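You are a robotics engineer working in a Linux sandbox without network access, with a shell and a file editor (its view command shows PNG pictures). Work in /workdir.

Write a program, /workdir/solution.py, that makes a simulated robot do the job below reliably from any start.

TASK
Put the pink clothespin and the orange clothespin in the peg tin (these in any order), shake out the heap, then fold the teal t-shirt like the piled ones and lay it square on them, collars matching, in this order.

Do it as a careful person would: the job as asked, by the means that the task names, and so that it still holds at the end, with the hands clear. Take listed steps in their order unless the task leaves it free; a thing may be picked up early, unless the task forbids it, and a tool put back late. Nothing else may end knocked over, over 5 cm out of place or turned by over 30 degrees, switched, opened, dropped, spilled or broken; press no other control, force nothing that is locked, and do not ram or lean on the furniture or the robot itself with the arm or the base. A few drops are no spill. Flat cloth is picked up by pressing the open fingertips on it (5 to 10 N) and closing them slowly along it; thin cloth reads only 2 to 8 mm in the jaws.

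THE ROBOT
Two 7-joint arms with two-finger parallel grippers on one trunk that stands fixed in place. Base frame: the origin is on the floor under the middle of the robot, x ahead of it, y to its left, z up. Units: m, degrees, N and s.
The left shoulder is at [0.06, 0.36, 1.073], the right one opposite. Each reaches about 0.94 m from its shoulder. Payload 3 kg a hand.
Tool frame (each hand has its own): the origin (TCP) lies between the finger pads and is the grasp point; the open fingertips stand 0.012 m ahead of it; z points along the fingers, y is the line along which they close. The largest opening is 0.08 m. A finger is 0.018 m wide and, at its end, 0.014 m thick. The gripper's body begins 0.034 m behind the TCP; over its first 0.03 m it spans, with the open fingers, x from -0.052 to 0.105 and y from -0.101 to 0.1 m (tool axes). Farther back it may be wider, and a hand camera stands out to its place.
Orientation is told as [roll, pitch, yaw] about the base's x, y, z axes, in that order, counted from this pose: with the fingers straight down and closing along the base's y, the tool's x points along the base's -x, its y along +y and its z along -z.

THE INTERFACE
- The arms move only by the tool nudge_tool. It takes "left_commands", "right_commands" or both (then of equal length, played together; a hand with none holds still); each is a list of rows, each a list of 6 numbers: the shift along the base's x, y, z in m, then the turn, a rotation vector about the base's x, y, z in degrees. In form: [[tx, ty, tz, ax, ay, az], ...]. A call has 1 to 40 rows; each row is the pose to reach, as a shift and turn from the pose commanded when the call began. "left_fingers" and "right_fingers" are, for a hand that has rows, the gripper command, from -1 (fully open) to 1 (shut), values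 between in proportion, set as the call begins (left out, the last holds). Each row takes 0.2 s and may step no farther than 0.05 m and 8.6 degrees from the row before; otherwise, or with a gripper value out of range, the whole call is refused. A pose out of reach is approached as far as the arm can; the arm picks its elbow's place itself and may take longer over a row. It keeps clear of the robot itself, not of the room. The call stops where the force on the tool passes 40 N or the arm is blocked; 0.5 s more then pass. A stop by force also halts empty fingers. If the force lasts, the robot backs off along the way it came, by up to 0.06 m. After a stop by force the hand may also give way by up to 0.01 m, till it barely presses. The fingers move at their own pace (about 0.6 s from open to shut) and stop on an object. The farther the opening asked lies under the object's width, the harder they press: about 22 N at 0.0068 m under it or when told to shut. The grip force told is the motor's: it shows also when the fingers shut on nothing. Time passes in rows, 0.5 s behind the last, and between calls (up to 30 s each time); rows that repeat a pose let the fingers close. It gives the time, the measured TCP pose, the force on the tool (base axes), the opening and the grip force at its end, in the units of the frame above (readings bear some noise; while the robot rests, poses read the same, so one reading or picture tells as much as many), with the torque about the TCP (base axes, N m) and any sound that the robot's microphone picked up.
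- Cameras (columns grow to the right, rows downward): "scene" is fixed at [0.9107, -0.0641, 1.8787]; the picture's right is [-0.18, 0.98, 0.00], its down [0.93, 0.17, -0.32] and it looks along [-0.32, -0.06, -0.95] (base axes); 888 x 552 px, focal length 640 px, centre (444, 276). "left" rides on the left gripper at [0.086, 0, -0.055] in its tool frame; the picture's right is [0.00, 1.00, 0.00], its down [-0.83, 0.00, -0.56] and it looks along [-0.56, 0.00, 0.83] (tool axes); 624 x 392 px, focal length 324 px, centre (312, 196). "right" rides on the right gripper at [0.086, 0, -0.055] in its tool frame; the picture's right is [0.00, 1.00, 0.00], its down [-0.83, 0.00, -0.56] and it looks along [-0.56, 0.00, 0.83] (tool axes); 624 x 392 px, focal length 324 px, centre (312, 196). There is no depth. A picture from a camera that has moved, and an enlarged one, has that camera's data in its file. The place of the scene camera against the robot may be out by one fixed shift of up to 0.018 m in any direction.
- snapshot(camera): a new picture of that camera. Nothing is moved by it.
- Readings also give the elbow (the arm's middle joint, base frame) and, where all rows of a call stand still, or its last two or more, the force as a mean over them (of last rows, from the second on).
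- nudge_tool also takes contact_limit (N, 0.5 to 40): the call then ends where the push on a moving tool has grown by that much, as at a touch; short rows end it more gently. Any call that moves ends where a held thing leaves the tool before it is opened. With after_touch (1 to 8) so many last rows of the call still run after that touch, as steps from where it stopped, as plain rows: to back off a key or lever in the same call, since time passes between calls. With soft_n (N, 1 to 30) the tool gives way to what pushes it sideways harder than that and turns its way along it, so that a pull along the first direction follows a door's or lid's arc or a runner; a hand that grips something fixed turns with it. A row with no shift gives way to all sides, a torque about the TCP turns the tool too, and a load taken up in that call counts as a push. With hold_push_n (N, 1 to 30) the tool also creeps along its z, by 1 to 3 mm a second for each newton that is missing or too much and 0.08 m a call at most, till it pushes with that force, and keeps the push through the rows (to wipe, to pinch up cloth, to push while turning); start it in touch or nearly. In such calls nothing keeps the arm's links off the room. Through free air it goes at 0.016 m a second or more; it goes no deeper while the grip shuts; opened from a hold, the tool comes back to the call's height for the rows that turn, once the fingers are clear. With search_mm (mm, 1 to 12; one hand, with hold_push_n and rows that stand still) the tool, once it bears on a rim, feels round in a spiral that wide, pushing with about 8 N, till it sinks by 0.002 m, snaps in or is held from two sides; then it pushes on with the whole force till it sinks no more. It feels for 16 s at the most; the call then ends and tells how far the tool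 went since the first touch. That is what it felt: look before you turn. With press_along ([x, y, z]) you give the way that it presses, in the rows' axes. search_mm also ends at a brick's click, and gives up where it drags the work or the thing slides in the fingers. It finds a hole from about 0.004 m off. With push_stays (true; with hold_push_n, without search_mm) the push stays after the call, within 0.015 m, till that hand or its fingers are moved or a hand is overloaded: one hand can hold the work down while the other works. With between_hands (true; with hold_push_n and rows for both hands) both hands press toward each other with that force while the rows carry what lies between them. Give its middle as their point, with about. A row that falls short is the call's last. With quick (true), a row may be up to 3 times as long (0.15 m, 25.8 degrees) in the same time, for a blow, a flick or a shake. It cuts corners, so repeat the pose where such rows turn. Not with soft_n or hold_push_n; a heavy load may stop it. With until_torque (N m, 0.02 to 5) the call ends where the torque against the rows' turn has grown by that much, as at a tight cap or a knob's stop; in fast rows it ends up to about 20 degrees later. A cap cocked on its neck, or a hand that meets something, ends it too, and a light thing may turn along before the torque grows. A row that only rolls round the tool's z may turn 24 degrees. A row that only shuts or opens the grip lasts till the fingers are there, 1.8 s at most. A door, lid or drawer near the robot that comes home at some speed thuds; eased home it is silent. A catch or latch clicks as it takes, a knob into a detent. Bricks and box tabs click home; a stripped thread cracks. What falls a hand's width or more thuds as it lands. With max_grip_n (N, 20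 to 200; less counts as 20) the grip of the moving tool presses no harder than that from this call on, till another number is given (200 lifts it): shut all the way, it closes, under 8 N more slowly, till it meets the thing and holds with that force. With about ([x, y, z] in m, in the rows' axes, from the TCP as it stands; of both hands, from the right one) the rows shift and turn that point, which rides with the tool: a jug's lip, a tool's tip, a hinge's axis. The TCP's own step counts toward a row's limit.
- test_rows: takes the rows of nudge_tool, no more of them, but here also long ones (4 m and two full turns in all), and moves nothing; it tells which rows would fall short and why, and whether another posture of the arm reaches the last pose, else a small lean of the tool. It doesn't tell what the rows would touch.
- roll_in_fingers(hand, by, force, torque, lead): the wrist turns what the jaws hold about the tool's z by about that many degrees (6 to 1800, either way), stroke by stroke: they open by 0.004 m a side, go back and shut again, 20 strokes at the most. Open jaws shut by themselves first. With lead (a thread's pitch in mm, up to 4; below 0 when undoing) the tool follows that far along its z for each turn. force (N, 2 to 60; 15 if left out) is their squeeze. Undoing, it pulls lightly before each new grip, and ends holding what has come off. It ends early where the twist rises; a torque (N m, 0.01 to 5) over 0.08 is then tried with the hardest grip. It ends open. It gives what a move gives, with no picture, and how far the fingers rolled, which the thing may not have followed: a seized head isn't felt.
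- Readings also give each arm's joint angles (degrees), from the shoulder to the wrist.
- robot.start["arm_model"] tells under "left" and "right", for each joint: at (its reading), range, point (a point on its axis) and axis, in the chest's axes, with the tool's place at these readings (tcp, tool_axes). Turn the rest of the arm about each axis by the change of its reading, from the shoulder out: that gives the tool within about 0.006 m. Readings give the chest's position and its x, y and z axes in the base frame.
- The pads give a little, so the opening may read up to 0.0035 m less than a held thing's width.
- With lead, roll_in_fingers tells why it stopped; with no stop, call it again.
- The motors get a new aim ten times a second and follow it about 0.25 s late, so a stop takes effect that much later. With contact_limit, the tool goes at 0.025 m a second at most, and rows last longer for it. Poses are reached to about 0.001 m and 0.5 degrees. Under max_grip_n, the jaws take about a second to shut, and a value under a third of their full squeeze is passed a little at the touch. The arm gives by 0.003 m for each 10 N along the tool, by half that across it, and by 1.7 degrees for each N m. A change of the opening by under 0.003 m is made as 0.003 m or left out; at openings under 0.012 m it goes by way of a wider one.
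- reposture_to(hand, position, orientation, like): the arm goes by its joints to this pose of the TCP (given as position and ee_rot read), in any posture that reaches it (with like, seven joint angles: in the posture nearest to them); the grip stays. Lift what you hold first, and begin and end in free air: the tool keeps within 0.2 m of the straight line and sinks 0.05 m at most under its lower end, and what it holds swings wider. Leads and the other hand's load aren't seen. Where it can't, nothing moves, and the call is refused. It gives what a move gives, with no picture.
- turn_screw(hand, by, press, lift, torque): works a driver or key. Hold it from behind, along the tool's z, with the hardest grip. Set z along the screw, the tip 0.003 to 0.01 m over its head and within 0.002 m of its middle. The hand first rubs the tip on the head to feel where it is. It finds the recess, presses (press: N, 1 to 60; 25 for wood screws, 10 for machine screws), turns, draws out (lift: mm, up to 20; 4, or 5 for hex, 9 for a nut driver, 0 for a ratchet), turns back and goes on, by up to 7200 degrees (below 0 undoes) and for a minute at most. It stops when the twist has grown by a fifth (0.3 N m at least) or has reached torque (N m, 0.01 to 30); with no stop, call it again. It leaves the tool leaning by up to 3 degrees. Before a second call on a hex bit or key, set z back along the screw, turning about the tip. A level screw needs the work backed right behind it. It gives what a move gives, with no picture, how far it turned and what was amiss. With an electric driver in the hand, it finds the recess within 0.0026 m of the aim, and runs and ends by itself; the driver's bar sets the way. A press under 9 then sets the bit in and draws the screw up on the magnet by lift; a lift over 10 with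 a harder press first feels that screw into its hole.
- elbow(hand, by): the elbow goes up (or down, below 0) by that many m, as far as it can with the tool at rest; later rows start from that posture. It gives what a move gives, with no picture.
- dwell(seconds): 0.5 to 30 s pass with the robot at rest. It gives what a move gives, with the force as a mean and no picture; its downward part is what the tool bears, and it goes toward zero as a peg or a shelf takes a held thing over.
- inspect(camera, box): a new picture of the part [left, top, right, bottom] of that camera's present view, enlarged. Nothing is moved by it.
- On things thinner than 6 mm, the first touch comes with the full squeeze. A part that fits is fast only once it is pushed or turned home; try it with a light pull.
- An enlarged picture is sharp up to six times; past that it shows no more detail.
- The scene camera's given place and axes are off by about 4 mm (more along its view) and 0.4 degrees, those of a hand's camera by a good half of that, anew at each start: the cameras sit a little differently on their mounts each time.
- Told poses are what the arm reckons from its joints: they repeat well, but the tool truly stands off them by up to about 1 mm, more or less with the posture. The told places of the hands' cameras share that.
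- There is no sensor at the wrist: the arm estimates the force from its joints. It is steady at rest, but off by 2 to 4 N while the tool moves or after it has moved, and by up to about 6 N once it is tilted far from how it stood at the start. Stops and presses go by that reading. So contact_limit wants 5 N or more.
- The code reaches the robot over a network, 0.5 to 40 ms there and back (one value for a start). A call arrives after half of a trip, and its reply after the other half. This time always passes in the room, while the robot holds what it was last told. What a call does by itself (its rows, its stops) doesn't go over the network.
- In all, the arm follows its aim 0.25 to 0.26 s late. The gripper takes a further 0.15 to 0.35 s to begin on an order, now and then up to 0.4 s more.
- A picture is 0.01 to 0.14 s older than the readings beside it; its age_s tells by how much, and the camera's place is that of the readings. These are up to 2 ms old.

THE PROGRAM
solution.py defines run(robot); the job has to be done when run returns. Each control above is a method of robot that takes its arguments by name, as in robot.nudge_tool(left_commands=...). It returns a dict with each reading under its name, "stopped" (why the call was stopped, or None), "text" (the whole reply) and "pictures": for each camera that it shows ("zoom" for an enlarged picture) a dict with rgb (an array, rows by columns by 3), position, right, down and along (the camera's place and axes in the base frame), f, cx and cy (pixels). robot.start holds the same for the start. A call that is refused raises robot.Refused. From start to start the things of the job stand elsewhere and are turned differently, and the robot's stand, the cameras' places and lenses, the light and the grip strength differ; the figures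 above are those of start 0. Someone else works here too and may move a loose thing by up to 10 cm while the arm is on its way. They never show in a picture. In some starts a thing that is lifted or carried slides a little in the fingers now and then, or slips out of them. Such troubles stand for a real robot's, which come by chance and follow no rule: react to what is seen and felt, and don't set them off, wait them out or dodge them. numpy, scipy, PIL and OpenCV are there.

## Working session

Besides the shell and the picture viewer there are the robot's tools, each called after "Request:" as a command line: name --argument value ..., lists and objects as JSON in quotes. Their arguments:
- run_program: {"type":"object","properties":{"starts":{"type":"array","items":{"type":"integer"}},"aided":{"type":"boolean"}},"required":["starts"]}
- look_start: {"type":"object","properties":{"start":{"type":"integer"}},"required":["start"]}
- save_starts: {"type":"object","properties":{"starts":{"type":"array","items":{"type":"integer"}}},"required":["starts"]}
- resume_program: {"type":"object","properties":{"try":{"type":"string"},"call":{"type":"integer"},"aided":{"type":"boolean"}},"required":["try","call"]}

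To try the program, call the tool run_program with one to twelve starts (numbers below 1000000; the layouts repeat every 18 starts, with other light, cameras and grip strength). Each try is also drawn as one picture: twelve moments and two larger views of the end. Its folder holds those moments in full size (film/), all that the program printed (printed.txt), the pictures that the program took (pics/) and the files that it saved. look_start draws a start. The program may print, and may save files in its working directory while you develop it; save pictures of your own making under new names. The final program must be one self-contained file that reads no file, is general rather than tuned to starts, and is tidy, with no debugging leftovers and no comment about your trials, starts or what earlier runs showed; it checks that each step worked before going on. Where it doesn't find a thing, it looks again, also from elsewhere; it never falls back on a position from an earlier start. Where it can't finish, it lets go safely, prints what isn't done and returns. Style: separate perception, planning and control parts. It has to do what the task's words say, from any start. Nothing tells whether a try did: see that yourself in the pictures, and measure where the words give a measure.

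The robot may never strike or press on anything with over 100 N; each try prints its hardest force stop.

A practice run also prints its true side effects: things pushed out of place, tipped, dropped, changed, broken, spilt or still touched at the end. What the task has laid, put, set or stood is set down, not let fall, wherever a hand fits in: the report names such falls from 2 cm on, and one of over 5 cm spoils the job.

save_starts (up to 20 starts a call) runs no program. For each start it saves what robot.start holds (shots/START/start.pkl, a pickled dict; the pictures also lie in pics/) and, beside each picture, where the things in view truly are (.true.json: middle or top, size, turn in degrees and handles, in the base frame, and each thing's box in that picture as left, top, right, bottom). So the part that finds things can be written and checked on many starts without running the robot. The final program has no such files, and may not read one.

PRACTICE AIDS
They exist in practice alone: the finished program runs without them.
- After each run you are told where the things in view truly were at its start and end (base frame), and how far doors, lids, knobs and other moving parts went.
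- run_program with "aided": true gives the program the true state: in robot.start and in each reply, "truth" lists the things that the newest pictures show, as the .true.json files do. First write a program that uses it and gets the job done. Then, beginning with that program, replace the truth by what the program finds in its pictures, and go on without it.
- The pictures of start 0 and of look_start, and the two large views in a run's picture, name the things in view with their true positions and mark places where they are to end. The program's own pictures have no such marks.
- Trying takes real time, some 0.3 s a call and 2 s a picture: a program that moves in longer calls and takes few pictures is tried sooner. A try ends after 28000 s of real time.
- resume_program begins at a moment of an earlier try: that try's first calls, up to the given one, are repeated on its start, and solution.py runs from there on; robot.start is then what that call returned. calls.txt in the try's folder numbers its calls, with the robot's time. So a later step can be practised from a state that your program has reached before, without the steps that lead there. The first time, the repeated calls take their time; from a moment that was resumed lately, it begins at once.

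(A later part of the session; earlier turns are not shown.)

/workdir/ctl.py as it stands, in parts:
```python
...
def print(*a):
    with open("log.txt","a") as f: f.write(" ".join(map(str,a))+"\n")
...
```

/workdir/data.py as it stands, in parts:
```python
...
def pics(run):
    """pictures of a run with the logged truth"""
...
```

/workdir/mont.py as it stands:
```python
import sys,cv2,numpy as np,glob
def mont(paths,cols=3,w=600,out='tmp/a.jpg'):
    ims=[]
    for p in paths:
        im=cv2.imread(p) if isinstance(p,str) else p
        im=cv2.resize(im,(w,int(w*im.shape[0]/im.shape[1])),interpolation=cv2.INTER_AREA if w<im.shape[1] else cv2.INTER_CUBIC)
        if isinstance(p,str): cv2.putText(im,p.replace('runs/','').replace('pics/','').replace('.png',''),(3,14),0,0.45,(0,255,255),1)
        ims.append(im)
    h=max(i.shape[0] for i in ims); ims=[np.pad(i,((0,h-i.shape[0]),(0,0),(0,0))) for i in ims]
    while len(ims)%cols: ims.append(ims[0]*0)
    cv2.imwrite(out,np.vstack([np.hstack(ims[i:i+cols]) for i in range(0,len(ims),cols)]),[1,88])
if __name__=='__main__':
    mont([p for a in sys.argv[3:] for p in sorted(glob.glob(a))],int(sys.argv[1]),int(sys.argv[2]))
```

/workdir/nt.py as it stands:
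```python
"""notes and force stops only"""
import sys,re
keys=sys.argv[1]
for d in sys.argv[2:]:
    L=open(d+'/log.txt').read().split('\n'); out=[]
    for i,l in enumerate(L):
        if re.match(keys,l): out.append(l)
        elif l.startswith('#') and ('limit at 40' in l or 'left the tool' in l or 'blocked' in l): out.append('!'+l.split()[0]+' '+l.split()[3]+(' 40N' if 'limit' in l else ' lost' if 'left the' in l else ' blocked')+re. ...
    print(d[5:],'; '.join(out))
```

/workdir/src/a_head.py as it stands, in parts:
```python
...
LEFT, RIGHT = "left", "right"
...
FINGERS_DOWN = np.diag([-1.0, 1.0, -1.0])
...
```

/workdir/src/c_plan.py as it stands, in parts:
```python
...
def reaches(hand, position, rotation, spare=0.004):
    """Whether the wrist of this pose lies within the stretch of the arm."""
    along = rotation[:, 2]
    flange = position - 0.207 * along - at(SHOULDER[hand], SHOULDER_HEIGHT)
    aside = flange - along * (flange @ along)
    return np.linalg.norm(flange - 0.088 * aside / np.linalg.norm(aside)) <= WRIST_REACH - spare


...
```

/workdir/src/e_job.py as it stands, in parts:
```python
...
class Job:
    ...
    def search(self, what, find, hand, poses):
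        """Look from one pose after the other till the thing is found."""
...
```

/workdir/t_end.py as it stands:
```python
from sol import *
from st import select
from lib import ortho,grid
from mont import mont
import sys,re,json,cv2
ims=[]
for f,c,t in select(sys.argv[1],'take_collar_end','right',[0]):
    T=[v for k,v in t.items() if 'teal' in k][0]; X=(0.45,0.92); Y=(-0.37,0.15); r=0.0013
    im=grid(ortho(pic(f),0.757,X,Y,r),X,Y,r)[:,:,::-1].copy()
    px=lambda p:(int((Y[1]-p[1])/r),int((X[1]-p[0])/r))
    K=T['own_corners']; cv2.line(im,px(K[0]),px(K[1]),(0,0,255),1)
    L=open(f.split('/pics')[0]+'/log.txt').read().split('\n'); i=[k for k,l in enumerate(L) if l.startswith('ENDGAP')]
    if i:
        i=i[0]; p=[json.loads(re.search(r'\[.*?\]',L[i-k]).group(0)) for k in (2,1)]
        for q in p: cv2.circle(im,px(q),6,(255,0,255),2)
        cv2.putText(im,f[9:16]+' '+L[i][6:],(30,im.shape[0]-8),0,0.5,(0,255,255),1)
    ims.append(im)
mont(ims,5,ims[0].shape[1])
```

```bash
cd /workdir && cat data.py && python - <<'E'
import re,numpy as np
from data import pics
for n in (3,4,7,17,13):
    P=list(pics(f'runs/021_start{n}')); b=None; first=None
    for f,c,t in P:
        b=t.get('folded beige t-shirt',b)
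        if 'take_lobe' in c or ('look_from' in c and 'locate_heap' in c): first=b
        if re.search('lay_on_pile|run',c) and 'teal t-shirt' in t and int(re.findall(r'(\d+)_\w+\.png',f)[0])>100:
            T=t['teal t-shirt']; a=np.radians(b['yaw']+90); R=np.array([[np.cos(a),np.sin(a)],[-np.sin(a),np.cos(a)]])
            L=lambda p:[int(round(1000*v)) for v in (*(R@(np.array(p[:2])-b['centre'][:2])),p[2]-0.789)]
            print(n,f[-14:-4],'pile',b['centre'][:2],b['yaw'],'neck',L(T['neck']),'corn',[L(p) for p in T['corners']],'own',[L(p) for p in T['own_corners']],'top',T['top_z'])
    print('   before',first)
E
```

```text
import glob,json,re
from lib import *
def pics(run):
    """pictures of a run with the logged truth"""
    fs=[f for f in sorted(glob.glob(run+'/pics/*.png')) if not f.split('/')[-1].startswith('000')]
    L=[];last=''
    for l in open(run+'/log.txt'):
        m=re.match(r'#(\d+) \[.*?\] (.*?) stop=',l)
        if m: last=m.group(2)
        if ' PIC ' in l: L.append((l,last))
    fs=fs[len(fs)-len(L):]
    for f,(l,last) in zip(fs,L):
        assert l.split()[2] in f,(f,l)
        yield f,l.split()[3]+' '+last,{t['name']:t for t in json.loads(l[l.index('['):])}
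3 /118_right pile [0.655, -0.431] -134.0 neck [-335, 435, 287] corn [[-480, 476, 29], [-493, 357, 26], [-308, 291, -24], [-312, 454, 361]] own [[-308, 291, -24], [-433, 463, 75], [-422, 430, 635], [-440, 453, -31]] top 1.424
3 /141_scene pile [0.655, -0.431] -134.0 neck [-282, 510, -37] corn [[-99, 609, -38], [-329, 457, 125], [111, 2, 162], [209, 166, -35]] own [[111, 2, 162], [189, 130, -26], [-17, 538, -38], [-274, 387, 52]] top 0.968
3 /143_scene pile [0.655, -0.431] -134.0 neck [-320, 487, -37] corn [[-121, 585, -31], [-471, 317, -18], [-36, -141, 26], [181, 143, -4]] own [[-36, -141, 26], [172, 115, -11], [-18, 539, -38], [-348, 307, -38]] top 0.834
3 /167_scene pile [0.655, -0.431] -134.0 neck [-33, 358, -37] corn [[-209, 481, -26], [-407, 318, -24], [-84, -13, 22], [99, 160, -6]] own [[-239, 428, -37], [37, 196, -38], [42, 150, -26], [-314, 432, -38]] top 0.82
3 /180_right pile [0.654, -0.431] -134.0 neck [-84, 307, -37] corn [[-282, 431, -27], [-460, 249, -57], [-154, -77, 12], [34, 90, 11]] own [[-267, 425, -38], [-16, 154, -29], [-14, 111, 4], [-389, 383, -38]] top 0.818
3 /188_scene pile [0.654, -0.431] -134.0 neck [187, 122, 346] corn [[-174, 134, 455], [-113, 78, 174], [202, 94, 272], [144, 165, 342]] own [[132, 161, 385], [53, 206, 102], [60, 99, 1], [46, 178, 283]] top 1.277
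3 /190_scene pile [0.654, -0.431] -134.0 neck [189, 19, 7] corn [[-179, 134, 24], [-170, -59, 16], [184, -86, 19], [162, 133, 19]] own [[134, 61, 5], [51, 56, 22], [57, 98, 1], [42, -28, 16]] top 0.838
3 /195_right pile [0.654, -0.431] -134.0 neck [189, 19, 7] corn [[-172, 136, 18], [-171, -61, 11], [184, -86, 19], [149, 157, 12]] own [[131, 59, 3], [50, 54, 23], [56, 97, 1], [41, -30, 16]] top 0.838
3 /196_scene pile [0.654, -0.431] -134.0 neck [189, 19, 7] corn [[-172, 136, 18], [-171, -61, 11], [184, -86, 19], [149, 157, 12]] own [[131, 59, 3], [50, 54, 23], [56, 97, 1], [41, -30, 16]] top 0.838
   before {'name': 'folded beige t-shirt', 'centre': [0.655, -0.431, 0.779], 'yaw': -134.0}
4 /128_right pile [0.657, -0.434] -134.0 neck [-380, 364, 299] corn [[-506, 436, 48], [-299, 236, -30], [-257, 246, -36], [-432, 515, 7]] own [[-265, 242, -27], [-475, 420, 69], [-420, 428, 638], [-415, 469, -20]] top 1.427
4 /152_scene pile [0.657, -0.434] -134.0 neck [-262, 538, -24] corn [[-306, 517, -36], [143, 28, 160], [218, 146, -33], [-44, 584, -31]] own [[143, 28, 160], [214, 136, -25], [-32, 563, -38], [-244, 423, 49]] top 0.961
4 /154_scene pile [0.657, -0.434] -134.0 neck [-325, 495, -37] corn [[-44, 584, -30], [-475, 317, -25], [-34, -143, 25], [224, 140, -37]] own [[-34, -143, 25], [222, 131, -28], [-32, 563, -38], [-352, 312, -38]] top 0.826
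4 /177_scene pile [0.657, -0.434] -134.0 neck [-27, 375, -37] corn [[-240, 489, -34], [-410, 317, -17], [-79, -11, 9], [86, 194, -8]] own [[-207, 441, -37], [22, 212, -38], [41, 138, -29], [-313, 430, -35]] top 0.823
4 /190_right pile [0.656, -0.434] -134.0 neck [-87, 313, -37] corn [[-372, 424, -35], [-456, 239, -53], [-150, -64, 20], [-1, 117, 20]] own [[-249, 395, -38], [-47, 155, -23], [-16, 151, 3], [-357, 397, -38]] top 0.843
4 /198_scene pile [0.656, -0.434] -134.0 neck [154, 87, 355] corn [[-152, 166, 401], [-146, 75, 189], [154, 59, 290], [119, 175, 228]] own [[133, 137, 394], [56, 208, 80], [65, 95, 1], [43, 171, 276]] top 1.274
4 /200_scene pile [0.656, -0.434] -134.0 neck [186, 23, 2] corn [[-179, 126, 8], [-174, -75, 27], [170, -83, 15], [147, 131, 29]] own [[132, 72, 6], [51, 100, 11], [61, 85, 1], [40, -30, 10]] top 0.84
4 /205_right pile [0.656, -0.434] -134.0 neck [187, 21, 3] corn [[-169, 127, 24], [-174, -78, 25], [171, -84, 14], [145, 143, 22]] own [[133, 68, 3], [51, 100, 12], [61, 85, 1], [40, -31, 10]] top 0.841
4 /206_scene pile [0.656, -0.434] -134.0 neck [187, 21, 3] corn [[-169, 127, 24], [-174, -78, 25], [171, -84, 14], [145, 143, 22]] own [[133, 68, 3], [51, 100, 12], [61, 85, 1], [40, -31, 10]] top 0.841
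   before {'name': 'folded beige t-shirt', 'centre': [0.657, -0.434, 0.779], 'yaw': -134.0}
7 /118_right pile [0.659, -0.434] -133.0 neck [-342, 411, 276] corn [[-418, 502, -22], [-508, 376, 18], [-294, 287, -34], [-315, 407, 352]] own [[-294, 287, -34], [-399, 478, 64], [-423, 432, 632], [-403, 461, -35]] top 1.421
7 /142_scene pile [0.659, -0.434] -133.0 neck [-279, 525, -37] corn [[-100, 635, -32], [-328, 461, 143], [121, -14, 161], [288, 177, -29]] own [[121, -14, 161], [288, 177, -29], [-70, 512, -38], [-274, 388, 59]] top 0.961
7 /144_scene pile [0.659, -0.434] -133.0 neck [-325, 495, -37] corn [[-131, 600, -29], [-473, 325, -20], [-28, -155, 25], [240, 124, -37]] own [[-28, -155, 25], [239, 125, -24], [-91, 491, -38], [-354, 308, -38]] top 0.824
7 /167_scene pile [0.659, -0.434] -133.0 neck [-31, 390, -37] corn [[-252, 493, -30], [-410, 319, -12], [-70, 17, 14], [94, 188, -28]] own [[-252, 450, -36], [15, 210, -37], [25, 160, -38], [-291, 440, -37]] top 0.816
7 /180_right pile [0.659, -0.434] -133.0 neck [-80, 330, -37] corn [[-358, 450, -36], [-474, 250, -49], [-168, -32, 3], [32, 117, 11]] own [[-280, 428, -35], [-37, 158, -37], [-5, 152, -15], [-332, 409, -38]] top 0.819
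7 /188_scene pile [0.659, -0.434] -133.0 neck [169, 99, 370] corn [[-154, 142, 373], [-126, 48, 120], [197, 98, 296], [136, 160, 441]] own [[149, 129, 409], [140, 108, 120], [70, 46, 11], [64, 172, 281]] top 1.275
7 /190_scene pile [0.659, -0.434] -133.0 neck [166, 25, 5] corn [[-165, 129, 16], [-158, -87, 26], [179, -122, 9], [139, 149, 32]] own [[150, 87, 3], [149, -6, 1], [76, 50, 1], [64, -26, 15]] top 0.835
7 /195_right pile [0.659, -0.434] -133.0 neck [176, 19, 2] corn [[-159, 132, 16], [-157, -86, 28], [178, -125, 6], [143, 163, 5]] own [[151, 87, 2], [148, -5, 1], [76, 50, 1], [65, -27, 15]] top 0.831
7 /196_scene pile [0.659, -0.434] -133.0 neck [176, 19, 2] corn [[-159, 132, 16], [-157, -86, 28], [178, -125, 6], [143, 163, 5]] own [[151, 87, 2], [148, -5, 1], [76, 50, 1], [65, -27, 15]] top 0.831
   before {'name': 'folded beige t-shirt', 'centre': [0.659, -0.434, 0.779], 'yaw': -133.0}
17 /130_right pile [0.667, -0.438] -133.0 neck [-385, 368, 300] corn [[-523, 457, 28], [-354, 250, -16], [-325, 270, -25], [-427, 506, -6]] own [[-328, 260, -19], [-388, 461, 69], [-426, 430, 637], [-386, 456, -27]] top 1.426
17 /156_scene pile [0.667, -0.438] -133.0 neck [-281, 535, -36] corn [[-326, 511, -37], [78, 2, 180], [91, 3, 159], [88, 617, -34]] own [[91, 3, 159], [129, 140, 1], [62, 623, -37], [-289, 382, 54]] top 0.974
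17 /158_scene pile [0.667, -0.438] -133.0 neck [-309, 507, -37] corn [[29, 605, -34], [-469, 319, -27], [-71, -138, 44], [145, 147, -2]] own [[-57, -137, 24], [125, 131, 7], [29, 605, -34], [-352, 307, -38]] top 0.838
17 /182_scene pile [0.667, -0.438] -133.0 neck [-43, 333, -32] corn [[-198, 498, -32], [-417, 328, -26], [-142, 15, 18], [49, 124, 15]] own [[-197, 490, -36], [33, 227, -37], [22, 138, -2], [-312, 426, -38]] top 0.827
17 /196_right pile [0.667, -0.438] -133.0 neck [-103, 288, -31] corn [[-276, 452, -37], [-476, 247, -44], [-182, -39, 2], [3, 70, 22]] own [[-264, 447, -36], [-24, 187, -37], [-16, 92, 3], [-371, 379, -38]] top 0.833
17 /204_scene pile [0.667, -0.438] -133.0 neck [139, 63, 338] corn [[-149, 147, 404], [-140, 76, 194], [152, 29, 265], [167, 170, 450]] own [[167, 157, 414], [150, 156, 124], [19, 49, 1], [58, 166, 299]] top 1.273
17 /206_scene pile [0.667, -0.438] -133.0 neck [159, -12, 18] corn [[-176, 116, 25], [-138, -103, 21], [178, -101, 0], [162, 154, 6]] own [[164, 103, 5], [155, 16, 2], [19, 49, 1], [64, -4, 10]] top 0.835
17 /211_right pile [0.667, -0.438] -133.0 neck [161, -14, 17] corn [[-165, 124, 27], [-138, -103, 21], [177, -100, -4], [158, 164, -11]] own [[163, 103, 6], [155, 16, 2], [19, 49, 1], [63, -4, 10]] top 0.834
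17 /212_scene pile [0.667, -0.438] -133.0 neck [161, -14, 17] corn [[-165, 124, 27], [-138, -103, 21], [177, -100, -4], [158, 164, -11]] own [[163, 103, 6], [155, 16, 2], [19, 49, 1], [63, -4, 10]] top 0.834
   before {'name': 'folded beige t-shirt', 'centre': [0.667, -0.438, 0.779], 'yaw': -133.0}
13 /142_right pile [0.659, -0.434] -133.0 neck [-366, 365, 303] corn [[-420, 523, -16], [-515, 379, 12], [-311, 294, -30], [-337, 466, 36]] own [[-302, 300, -27], [-422, 446, 102], [-419, 436, 639], [-386, 461, -36]] top 1.428
13 /165_scene pile [0.659, -0.434] -133.0 neck [-273, 527, -37] corn [[-119, 625, -33], [-323, 466, 126], [116, -7, 161], [278, 193, -37]] own [[111, -2, 168], [273, 184, -28], [-79, 490, -38], [-273, 395, 50]] top 0.97
13 /167_scene pile [0.659, -0.434] -133.0 neck [-317, 496, -37] corn [[-138, 589, -24], [-470, 323, -17], [-34, -147, 24], [242, 154, -35]] own [[-39, -142, 32], [237, 146, -27], [-81, 488, -38], [-350, 311, -37]] top 0.833
13 /188_scene pile [0.659, -0.434] -133.0 neck [-19, 357, -37] corn [[-246, 484, -26], [-399, 313, -18], [-79, -12, 8], [87, 149, -36]] own [[-185, 478, -37], [15, 203, -35], [52, 147, -38], [-244, 411, -34]] top 0.821
13 /201_right pile [0.659, -0.434] -133.0 neck [-59, 305, -37] corn [[-228, 440, -26], [-440, 240, -30], [-149, -76, 11], [36, 103, 10]] own [[-224, 435, -37], [-33, 169, -18], [12, 130, 4], [-281, 364, -34]] top 0.829
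13 /209_scene pile [0.659, -0.434] -133.0 neck [181, 79, 374] corn [[-74, 224, 91], [-163, 93, 388], [204, 70, 300], [202, 79, 307]] own [[108, 124, 335], [25, 201, 140], [81, 62, 16], [49, 159, 271]] top 1.265
13 /211_scene pile [0.659, -0.434] -133.0 neck [190, 27, 1] corn [[-173, 111, 18], [-151, -97, 18], [183, -119, 0], [154, 131, 19]] own [[119, -6, 15], [7, 32, 11], [71, 55, 1], [51, -44, 21]] top 0.848
13 /216_right pile [0.659, -0.434] -133.0 neck [197, 21, -11] corn [[-146, 123, 8], [-151, -98, 18], [185, -119, -6], [156, 136, 10]] own [[120, -8, 12], [7, 32, 12], [71, 55, 1], [51, -46, 21]] top 0.846
13 /217_scene pile [0.659, -0.434] -133.0 neck [197, 21, -11] corn [[-146, 123, 8], [-151, -98, 18], [185, -119, -6], [156, 136, 10]] own [[120, -8, 12], [7, 32, 12], [71, 55, 1], [51, -46, 21]] top 0.846
   before {'name': 'folded beige t-shirt', 'centre': [0.659, -0.434, 0.779], 'yaw': -133.0}
```

```bash
cd /workdir && python st.py '021_start[347]' 'lay_on_pile|lay_doubled' scene raw 200,150,700,552 540 4; ls runs/021_start3/film
```

```text
00_0s.png
01_18s.png
02_40s.png
03_56s.png
04_79s.png
05_102s.png
06_133s.png
07_171s.png
08_194s.png
09_226s.png
10_267s.png
11_313s.png
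```

View /workdir/tmp/a.jpg

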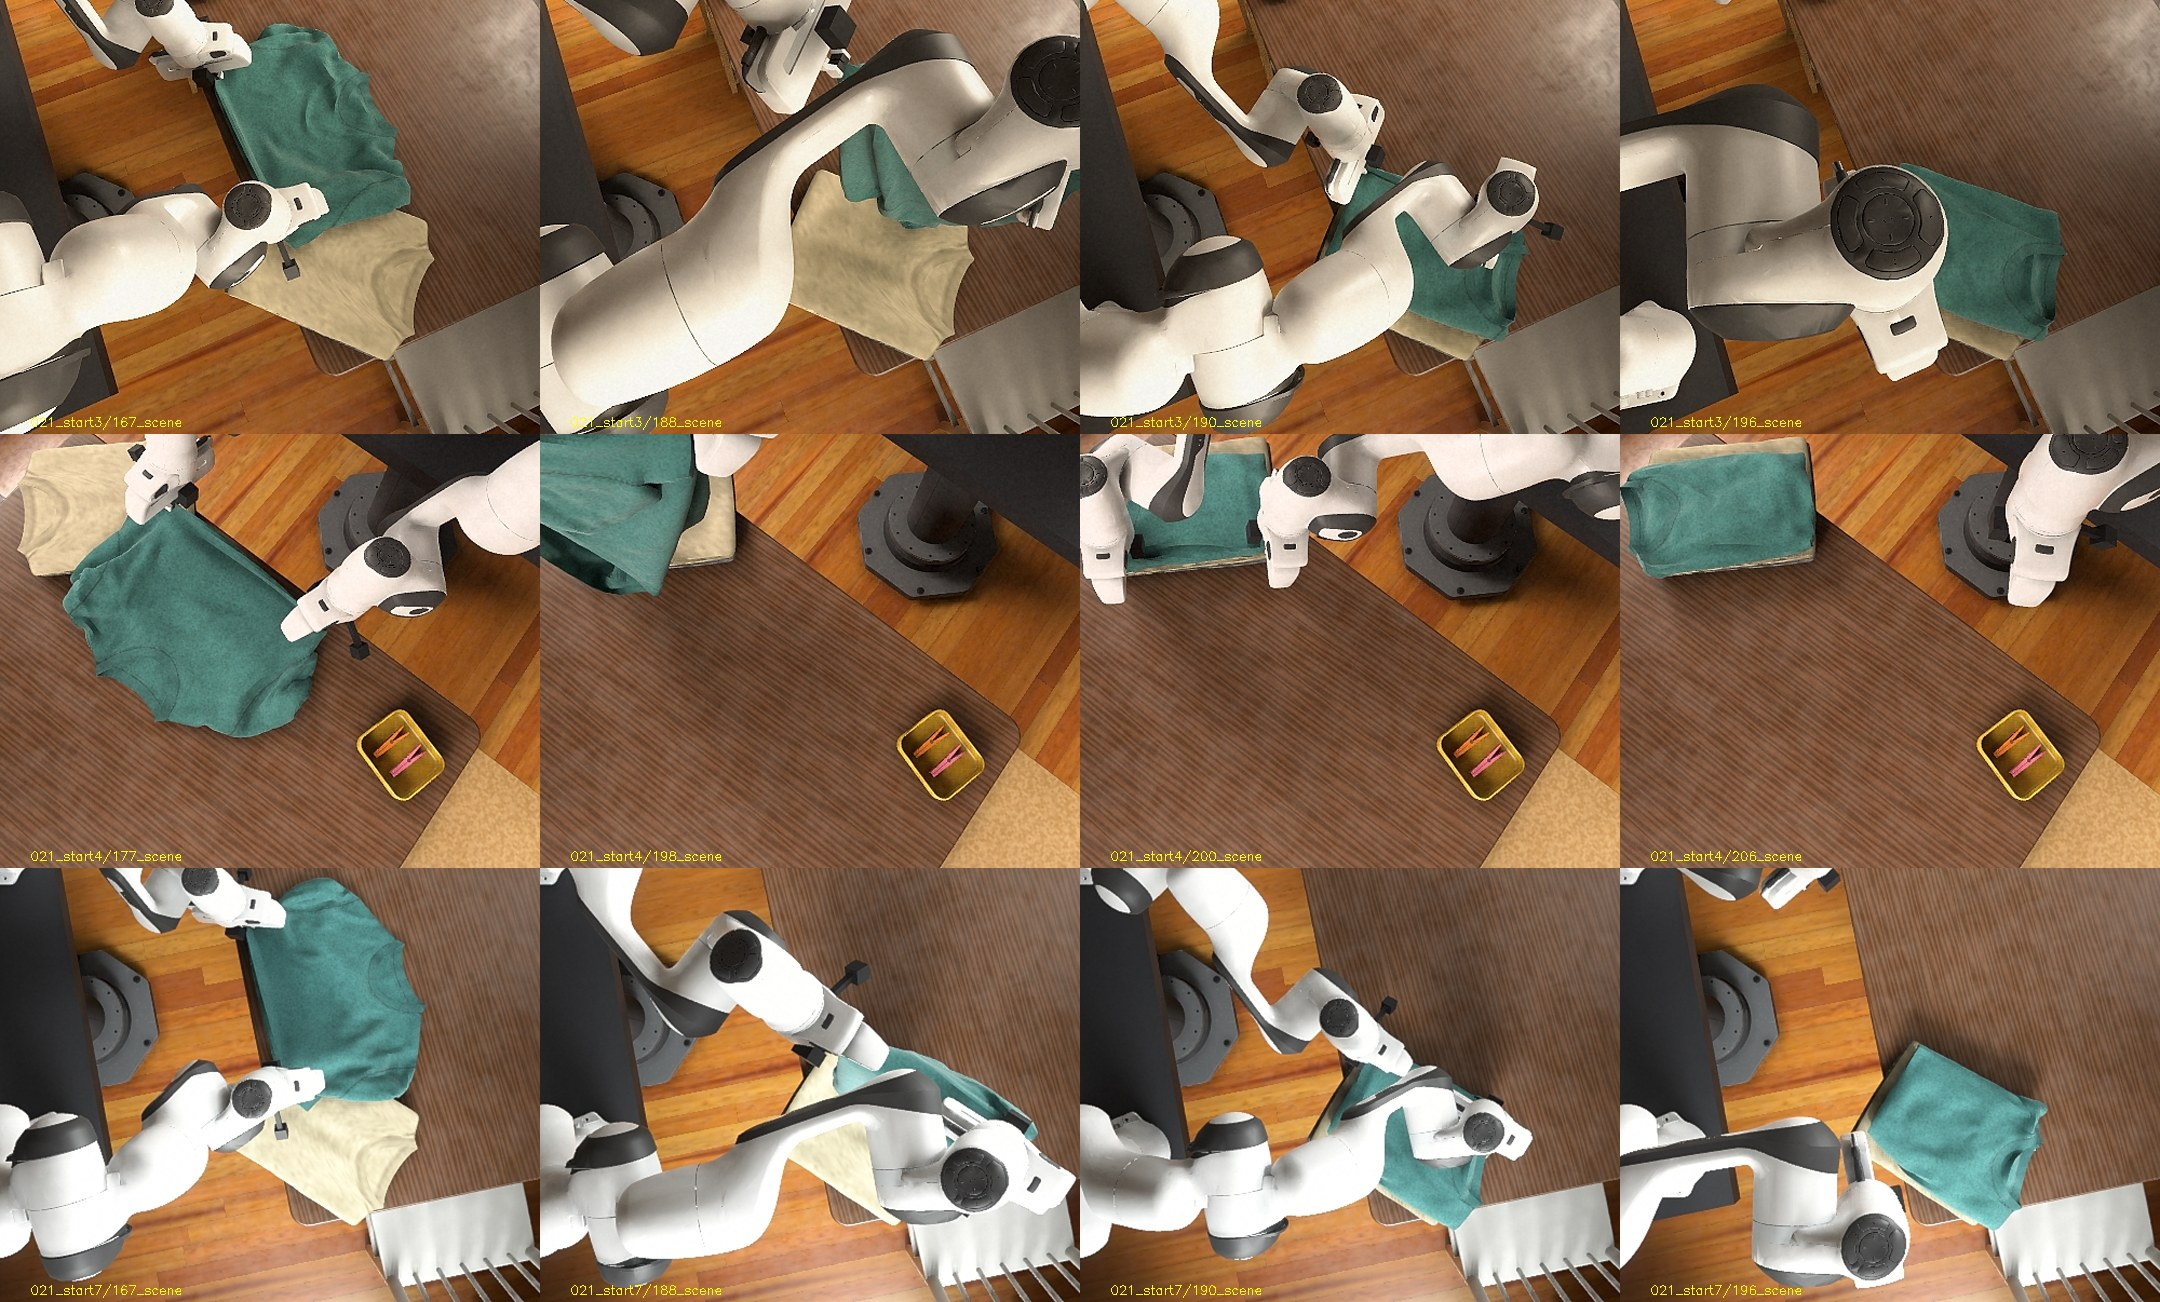

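```bash
cd /workdir && python st.py '021_start*' 'lay_on_pile' scene raw - 700 3 0
```

```text
(no output)
```

View /workdir/tmp/a.jpg

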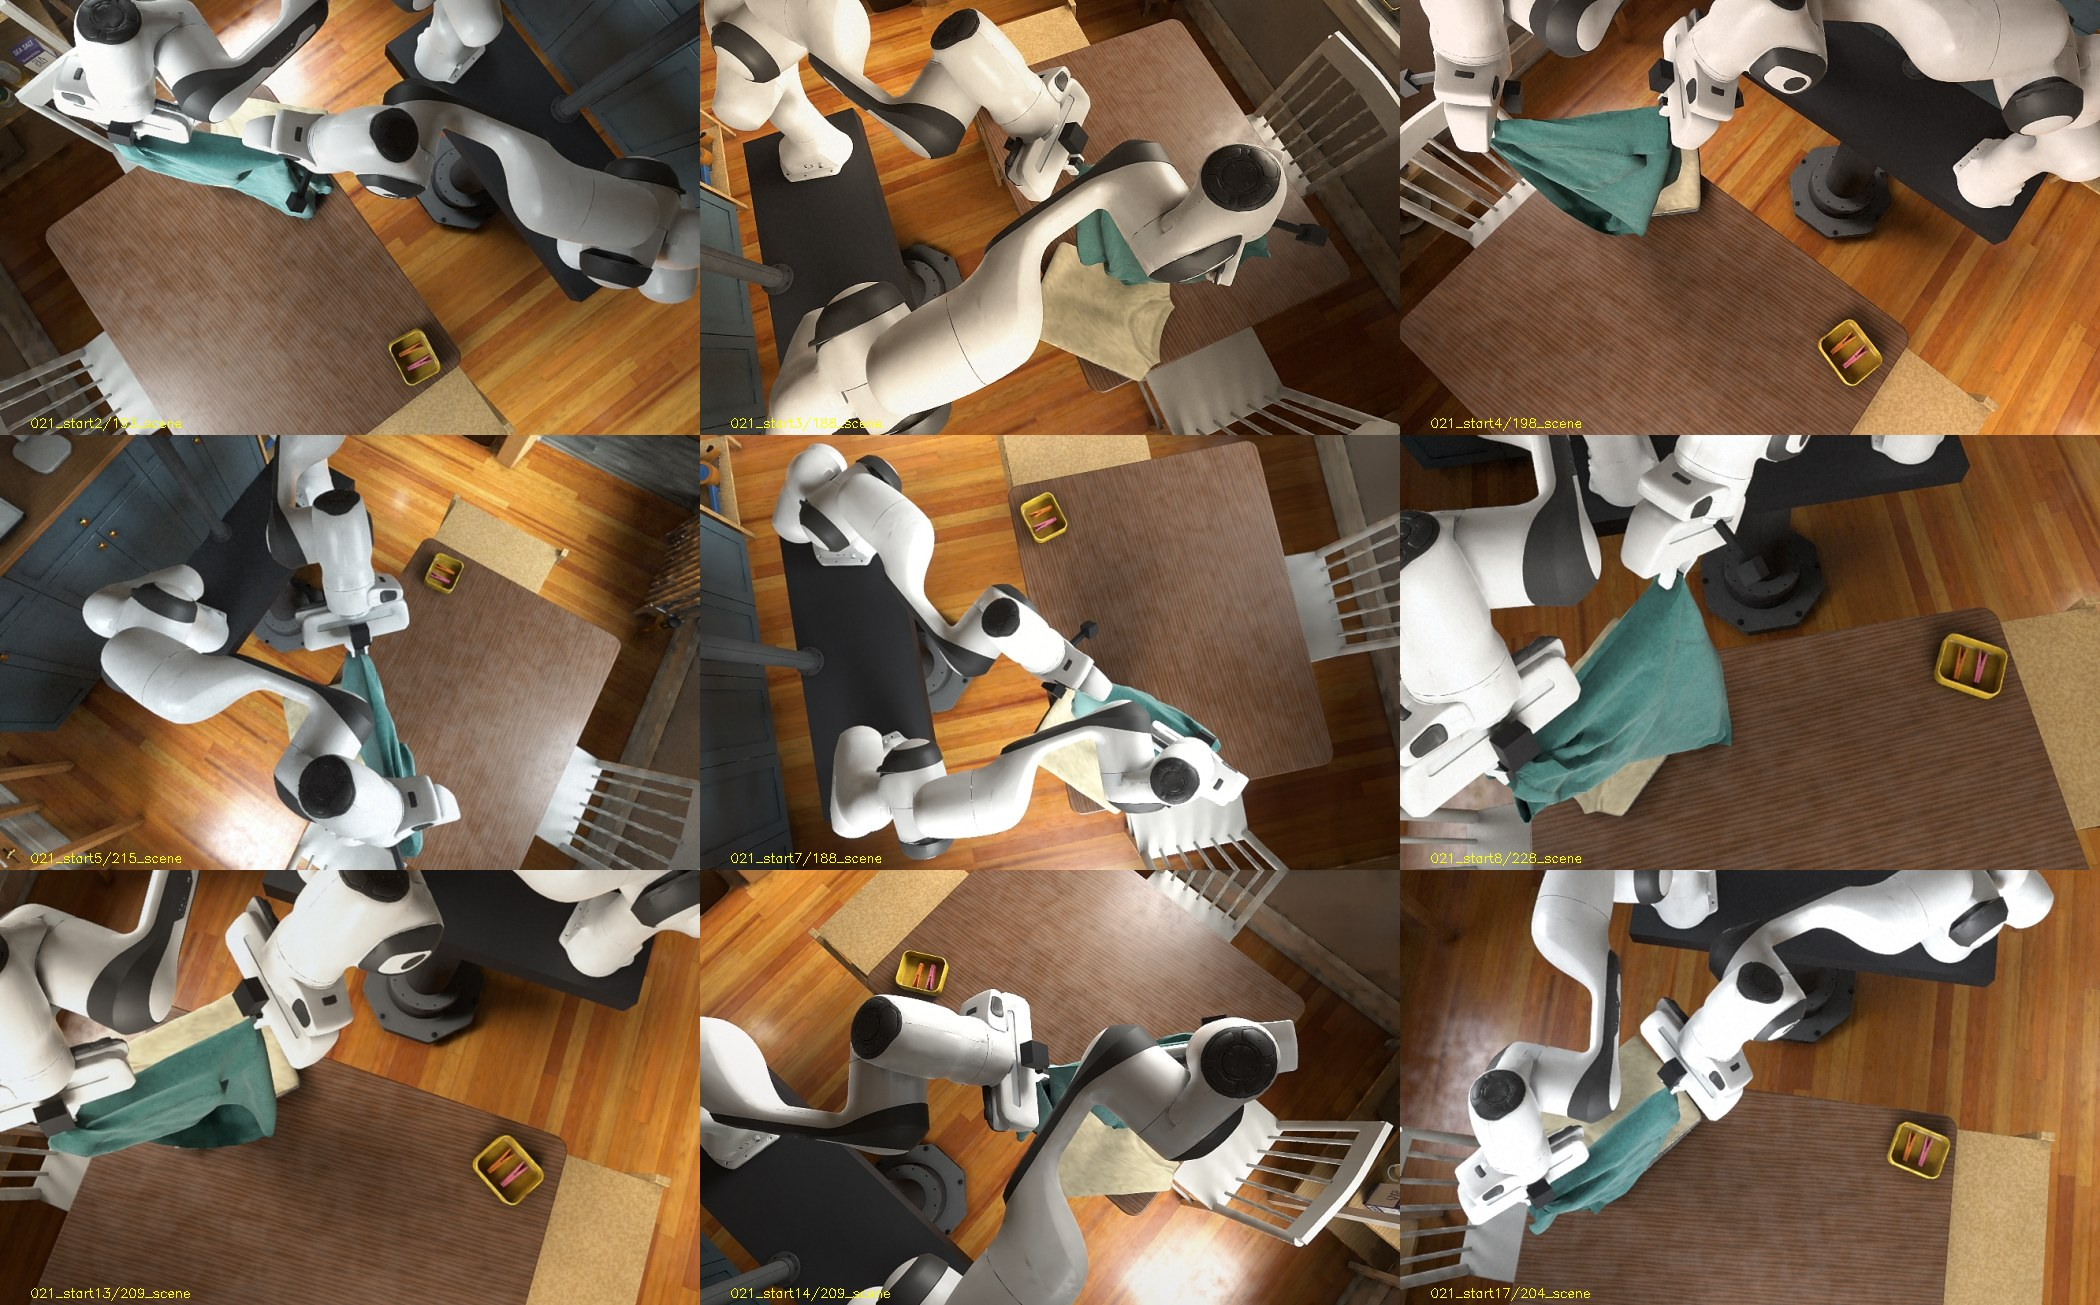

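```bash
cd /workdir && cat sol.py && python - <<'E'
from sol import *
import re,json
for n in (17,3,8):
    L=open(f'runs/024_start{n}/log.txt').read().split('\n'); t0=0
    for i,l in enumerate(L):
        m=re.match(r'#(\d+) \[([\d.]+)s',l)
        if m:
            t=float(m.group(2))
            if 'slide_pile:793' in l or 'slide_pile:792' in l:
                a=[json.loads(x) for x in re.findall(r'\[.*?\]',L[i+1])]; b=[json.loads(x) for x in re.findall(r'\[.*?\]',L[i+2])]
                R=Rotation.from_euler('xyz',a[1],degrees=True).as_matrix()@FINGERS_DOWN
                sp=max([s for s in np.arange(-0.02,0.1,0.001) if reaches(LEFT,np.array(a[0]),R,s)])
                print(n,l.split()[3],'dt %.1f'%(t-t0),'spare %.3f'%sp,'q4',a[3][3],'dist %.3f'%np.linalg.norm(np.subtract(a[0],b[0])))
            t0=t
E
```

```text
"""the solution's parts as a module, for offline tests"""
import numpy as np
def note(*a): pass
exec(compile(''.join(open('/workdir/src/'+f).read() for f in ('a_head.py','b_see.py','c_plan.py')),'parts','exec'))
from lib import loadpic
from data import pics
import functools,glob as _g
@functools.lru_cache(None)
def _wood(run,cam):
    f=[f for f in sorted(_g.glob(f'{run}/pics/*_{cam}.png')) if '/000_' not in f or cam=='scene'][0]
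    return wood_colour(_prep(f))
def _prep(f):
    p=loadpic(f)
    if 'scene' not in f: p['last_row']=p['cy']+p['f']*((0.009-0.086)*-0.83+(0.012+0.055)*-0.56)/((0.009-0.086)*-0.56+(0.012+0.055)*0.83)
    return p
def pic(f):
    p=_prep(f); p['wood']=_wood(f.split('/pics')[0],f.split('_')[-1][:-4]); return pTraceback (most recent call last):
  File "<stdin>", line 1, in <module>
  File "/workdir/sol.py", line 4, in <module>
    exec(compile(''.join(open('/workdir/src/'+f).read() for f in ('a_head.py','b_see.py','c_plan.py')),'parts','exec'))
    ~~~~^^^^^^^^^^^^^^^^^^^^^^^^^^^^^^^^^^^^^^^^^^^^^^^^^^^^^^^^^^^^^^^^^^^^^^^^^^^^^^^^^^^^^^^^^^^^^^^^^^^^^^^^^^^^^^^
  File "parts", line 9, in <module>
    def _wood(run,cam):
  File "<frozen importlib._bootstrap>", line 1420, in _handle_fromlist
    return _importlib.import_module(f'scipy.{name}')
           ~~~~~~~~~~~~~~~~~~~~~~~~^^^^^^^^^^^^^^^^^
    return _bootstrap._gcd_import(name[level:], package, level)
           ~~~~~~~~~~~~~~~~~~~~~~^^^^^^^^^^^^^^^^^^^^^^^^^^^^^^
    from ._support_alternative_backends import *
    from scipy._lib._array_api import (
        is_cupy, is_jax, scipy_namespace_for, SCIPY_ARRAY_API
    )
    from scipy._lib.array_api_compat import (
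    ...<11 lines>...
    )
    from numpy import *  # noqa: F403  # pyright: ignore[reportWildcardImportFromLibrary]
    ^^^^^^^^^^^^^^^^^^^
  File "<frozen importlib._bootstrap>", line 1418, in _handle_fromlist
  File "<frozen importlib._bootstrap>", line 1420, in _handle_fromlist
    import numpy.f2py as f2py
    from . import diagnose, f2py2e
    from . import (
    ...<8 lines>...
    )
    from .crackfortran import markoutercomma
    from pathlib import Path
    from ._local import *
    import ntpath
  File "<frozen importlib._bootstrap>", line 1360, in _find_and_load
  File "<frozen importlib._bootstrap>", line 1331, in _find_and_load_unlocked
  File "<frozen importlib._bootstrap>", line 935, in _load_unlocked
  File "<frozen importlib._bootstrap>", line 1176, in exec_module
  File "<frozen ntpath>", line 172, in <module>
  File "/workdir/nt.py", line 3, in <module>
    keys=sys.argv[1]
         ~~~~~~~~^^^
IndexError: list index out of range
```

```bash
cd /workdir && mv nt.py notes.py && rm -rf __pycache__/nt.* && python - <<'E'
from sol import *
import re,json
for n in (17,3):
    L=open(f'runs/024_start{n}/log.txt').read().split('\n'); t0=0
    for i,l in enumerate(L):
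        m=re.match(r'#(\d+) \[([\d.]+)s',l)
        if m:
            t=float(m.group(2))
            if 'slide_pile:793' in l or 'slide_pile:792' in l:
                a=[json.loads(x) for x in re.findall(r'\[.*?\]',L[i+1])]; b=[json.loads(x) for x in re.findall(r'\[.*?\]',L[i+2])]
                R=Rotation.from_euler('xyz',a[1],degrees=True).as_matrix()@FINGERS_DOWN
                sp=max([s for s in np.arange(-0.02,0.1,0.001) if reaches(LEFT,np.array(a[0]),R,s)])
                print(n,l.split()[3],'dt %.1f'%(t-t0),'spare %.3f'%sp,'q4',a[3][3],'dist %.3f'%np.linalg.norm(np.subtract(a[0],b[0])))
            t0=t
E
python t_end.py '021_start3'; python t_tab.py '021_start3'
```

```text
17 slide_pile:792 dt 1.7 spare -0.004 q4 27.8 dist 0.301
17 slide_pile:793 dt 0.7 spare -0.004 q4 27.3 dist 0.301
17 slide_pile:792 dt 1.7 spare 0.002 q4 40.8 dist 0.302
17 slide_pile:793 dt 4.2 spare 0.001 q4 40.0 dist 0.299
17 slide_pile:792 dt 1.7 spare 0.002 q4 40.7 dist 0.301
17 slide_pile:793 dt 3.7 spare 0.007 q4 46.7 dist 0.302
17 slide_pile:792 dt 1.3 spare -0.005 q4 26.9 dist 0.303
17 slide_pile:793 dt 1.6 spare 0.008 q4 47.4 dist 0.301
17 slide_pile:792 dt 1.7 spare 0.003 q4 42.7 dist 0.302
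17 slide_pile:793 dt 3.7 spare -0.002 q4 35.5 dist 0.299
17 slide_pile:792 dt 1.7 spare 0.002 q4 41.0 dist 0.302
17 slide_pile:793 dt 3.7 spare 0.007 q4 46.5 dist 0.303
3 slide_pile:792 dt 1.7 spare -0.004 q4 28.4 dist 0.301
3 slide_pile:793 dt 3.9 spare 0.029 q4 61.0 dist 0.291
3 slide_pile:792 dt 1.7 spare 0.033 q4 63.4 dist 0.301
3 slide_pile:793 dt 2.1 spare 0.004 q4 43.3 dist 0.299
3 slide_pile:792 dt 1.7 spare 0.001 q4 40.9 dist 0.301
3 slide_pile:793 dt 3.7 spare 0.007 q4 46.4 dist 0.302
3 slide_pile:792 dt 1.3 spare -0.005 q4 28.3 dist 0.301
3 slide_pile:793 dt 3.9 spare 0.039 q4 66.2 dist 0.290
3 slide_pile:792 dt 1.7 spare 0.035 q4 64.1 dist 0.301
3 slide_pile:793 dt 2.1 spare 0.002 q4 41.2 dist 0.299
3 slide_pile:792 dt 1.7 spare 0.004 q4 43.8 dist 0.302
3 slide_pile:793 dt 3.9 spare 0.009 q4 49.1 dist 0.302
start3   flat neck  328 sh  200  186 hem  309  267 | laid neck  305 sh  154  213 hem  205  243 | drawn neck  322 sh  155  236 hem  272  265 y   60 -309
```

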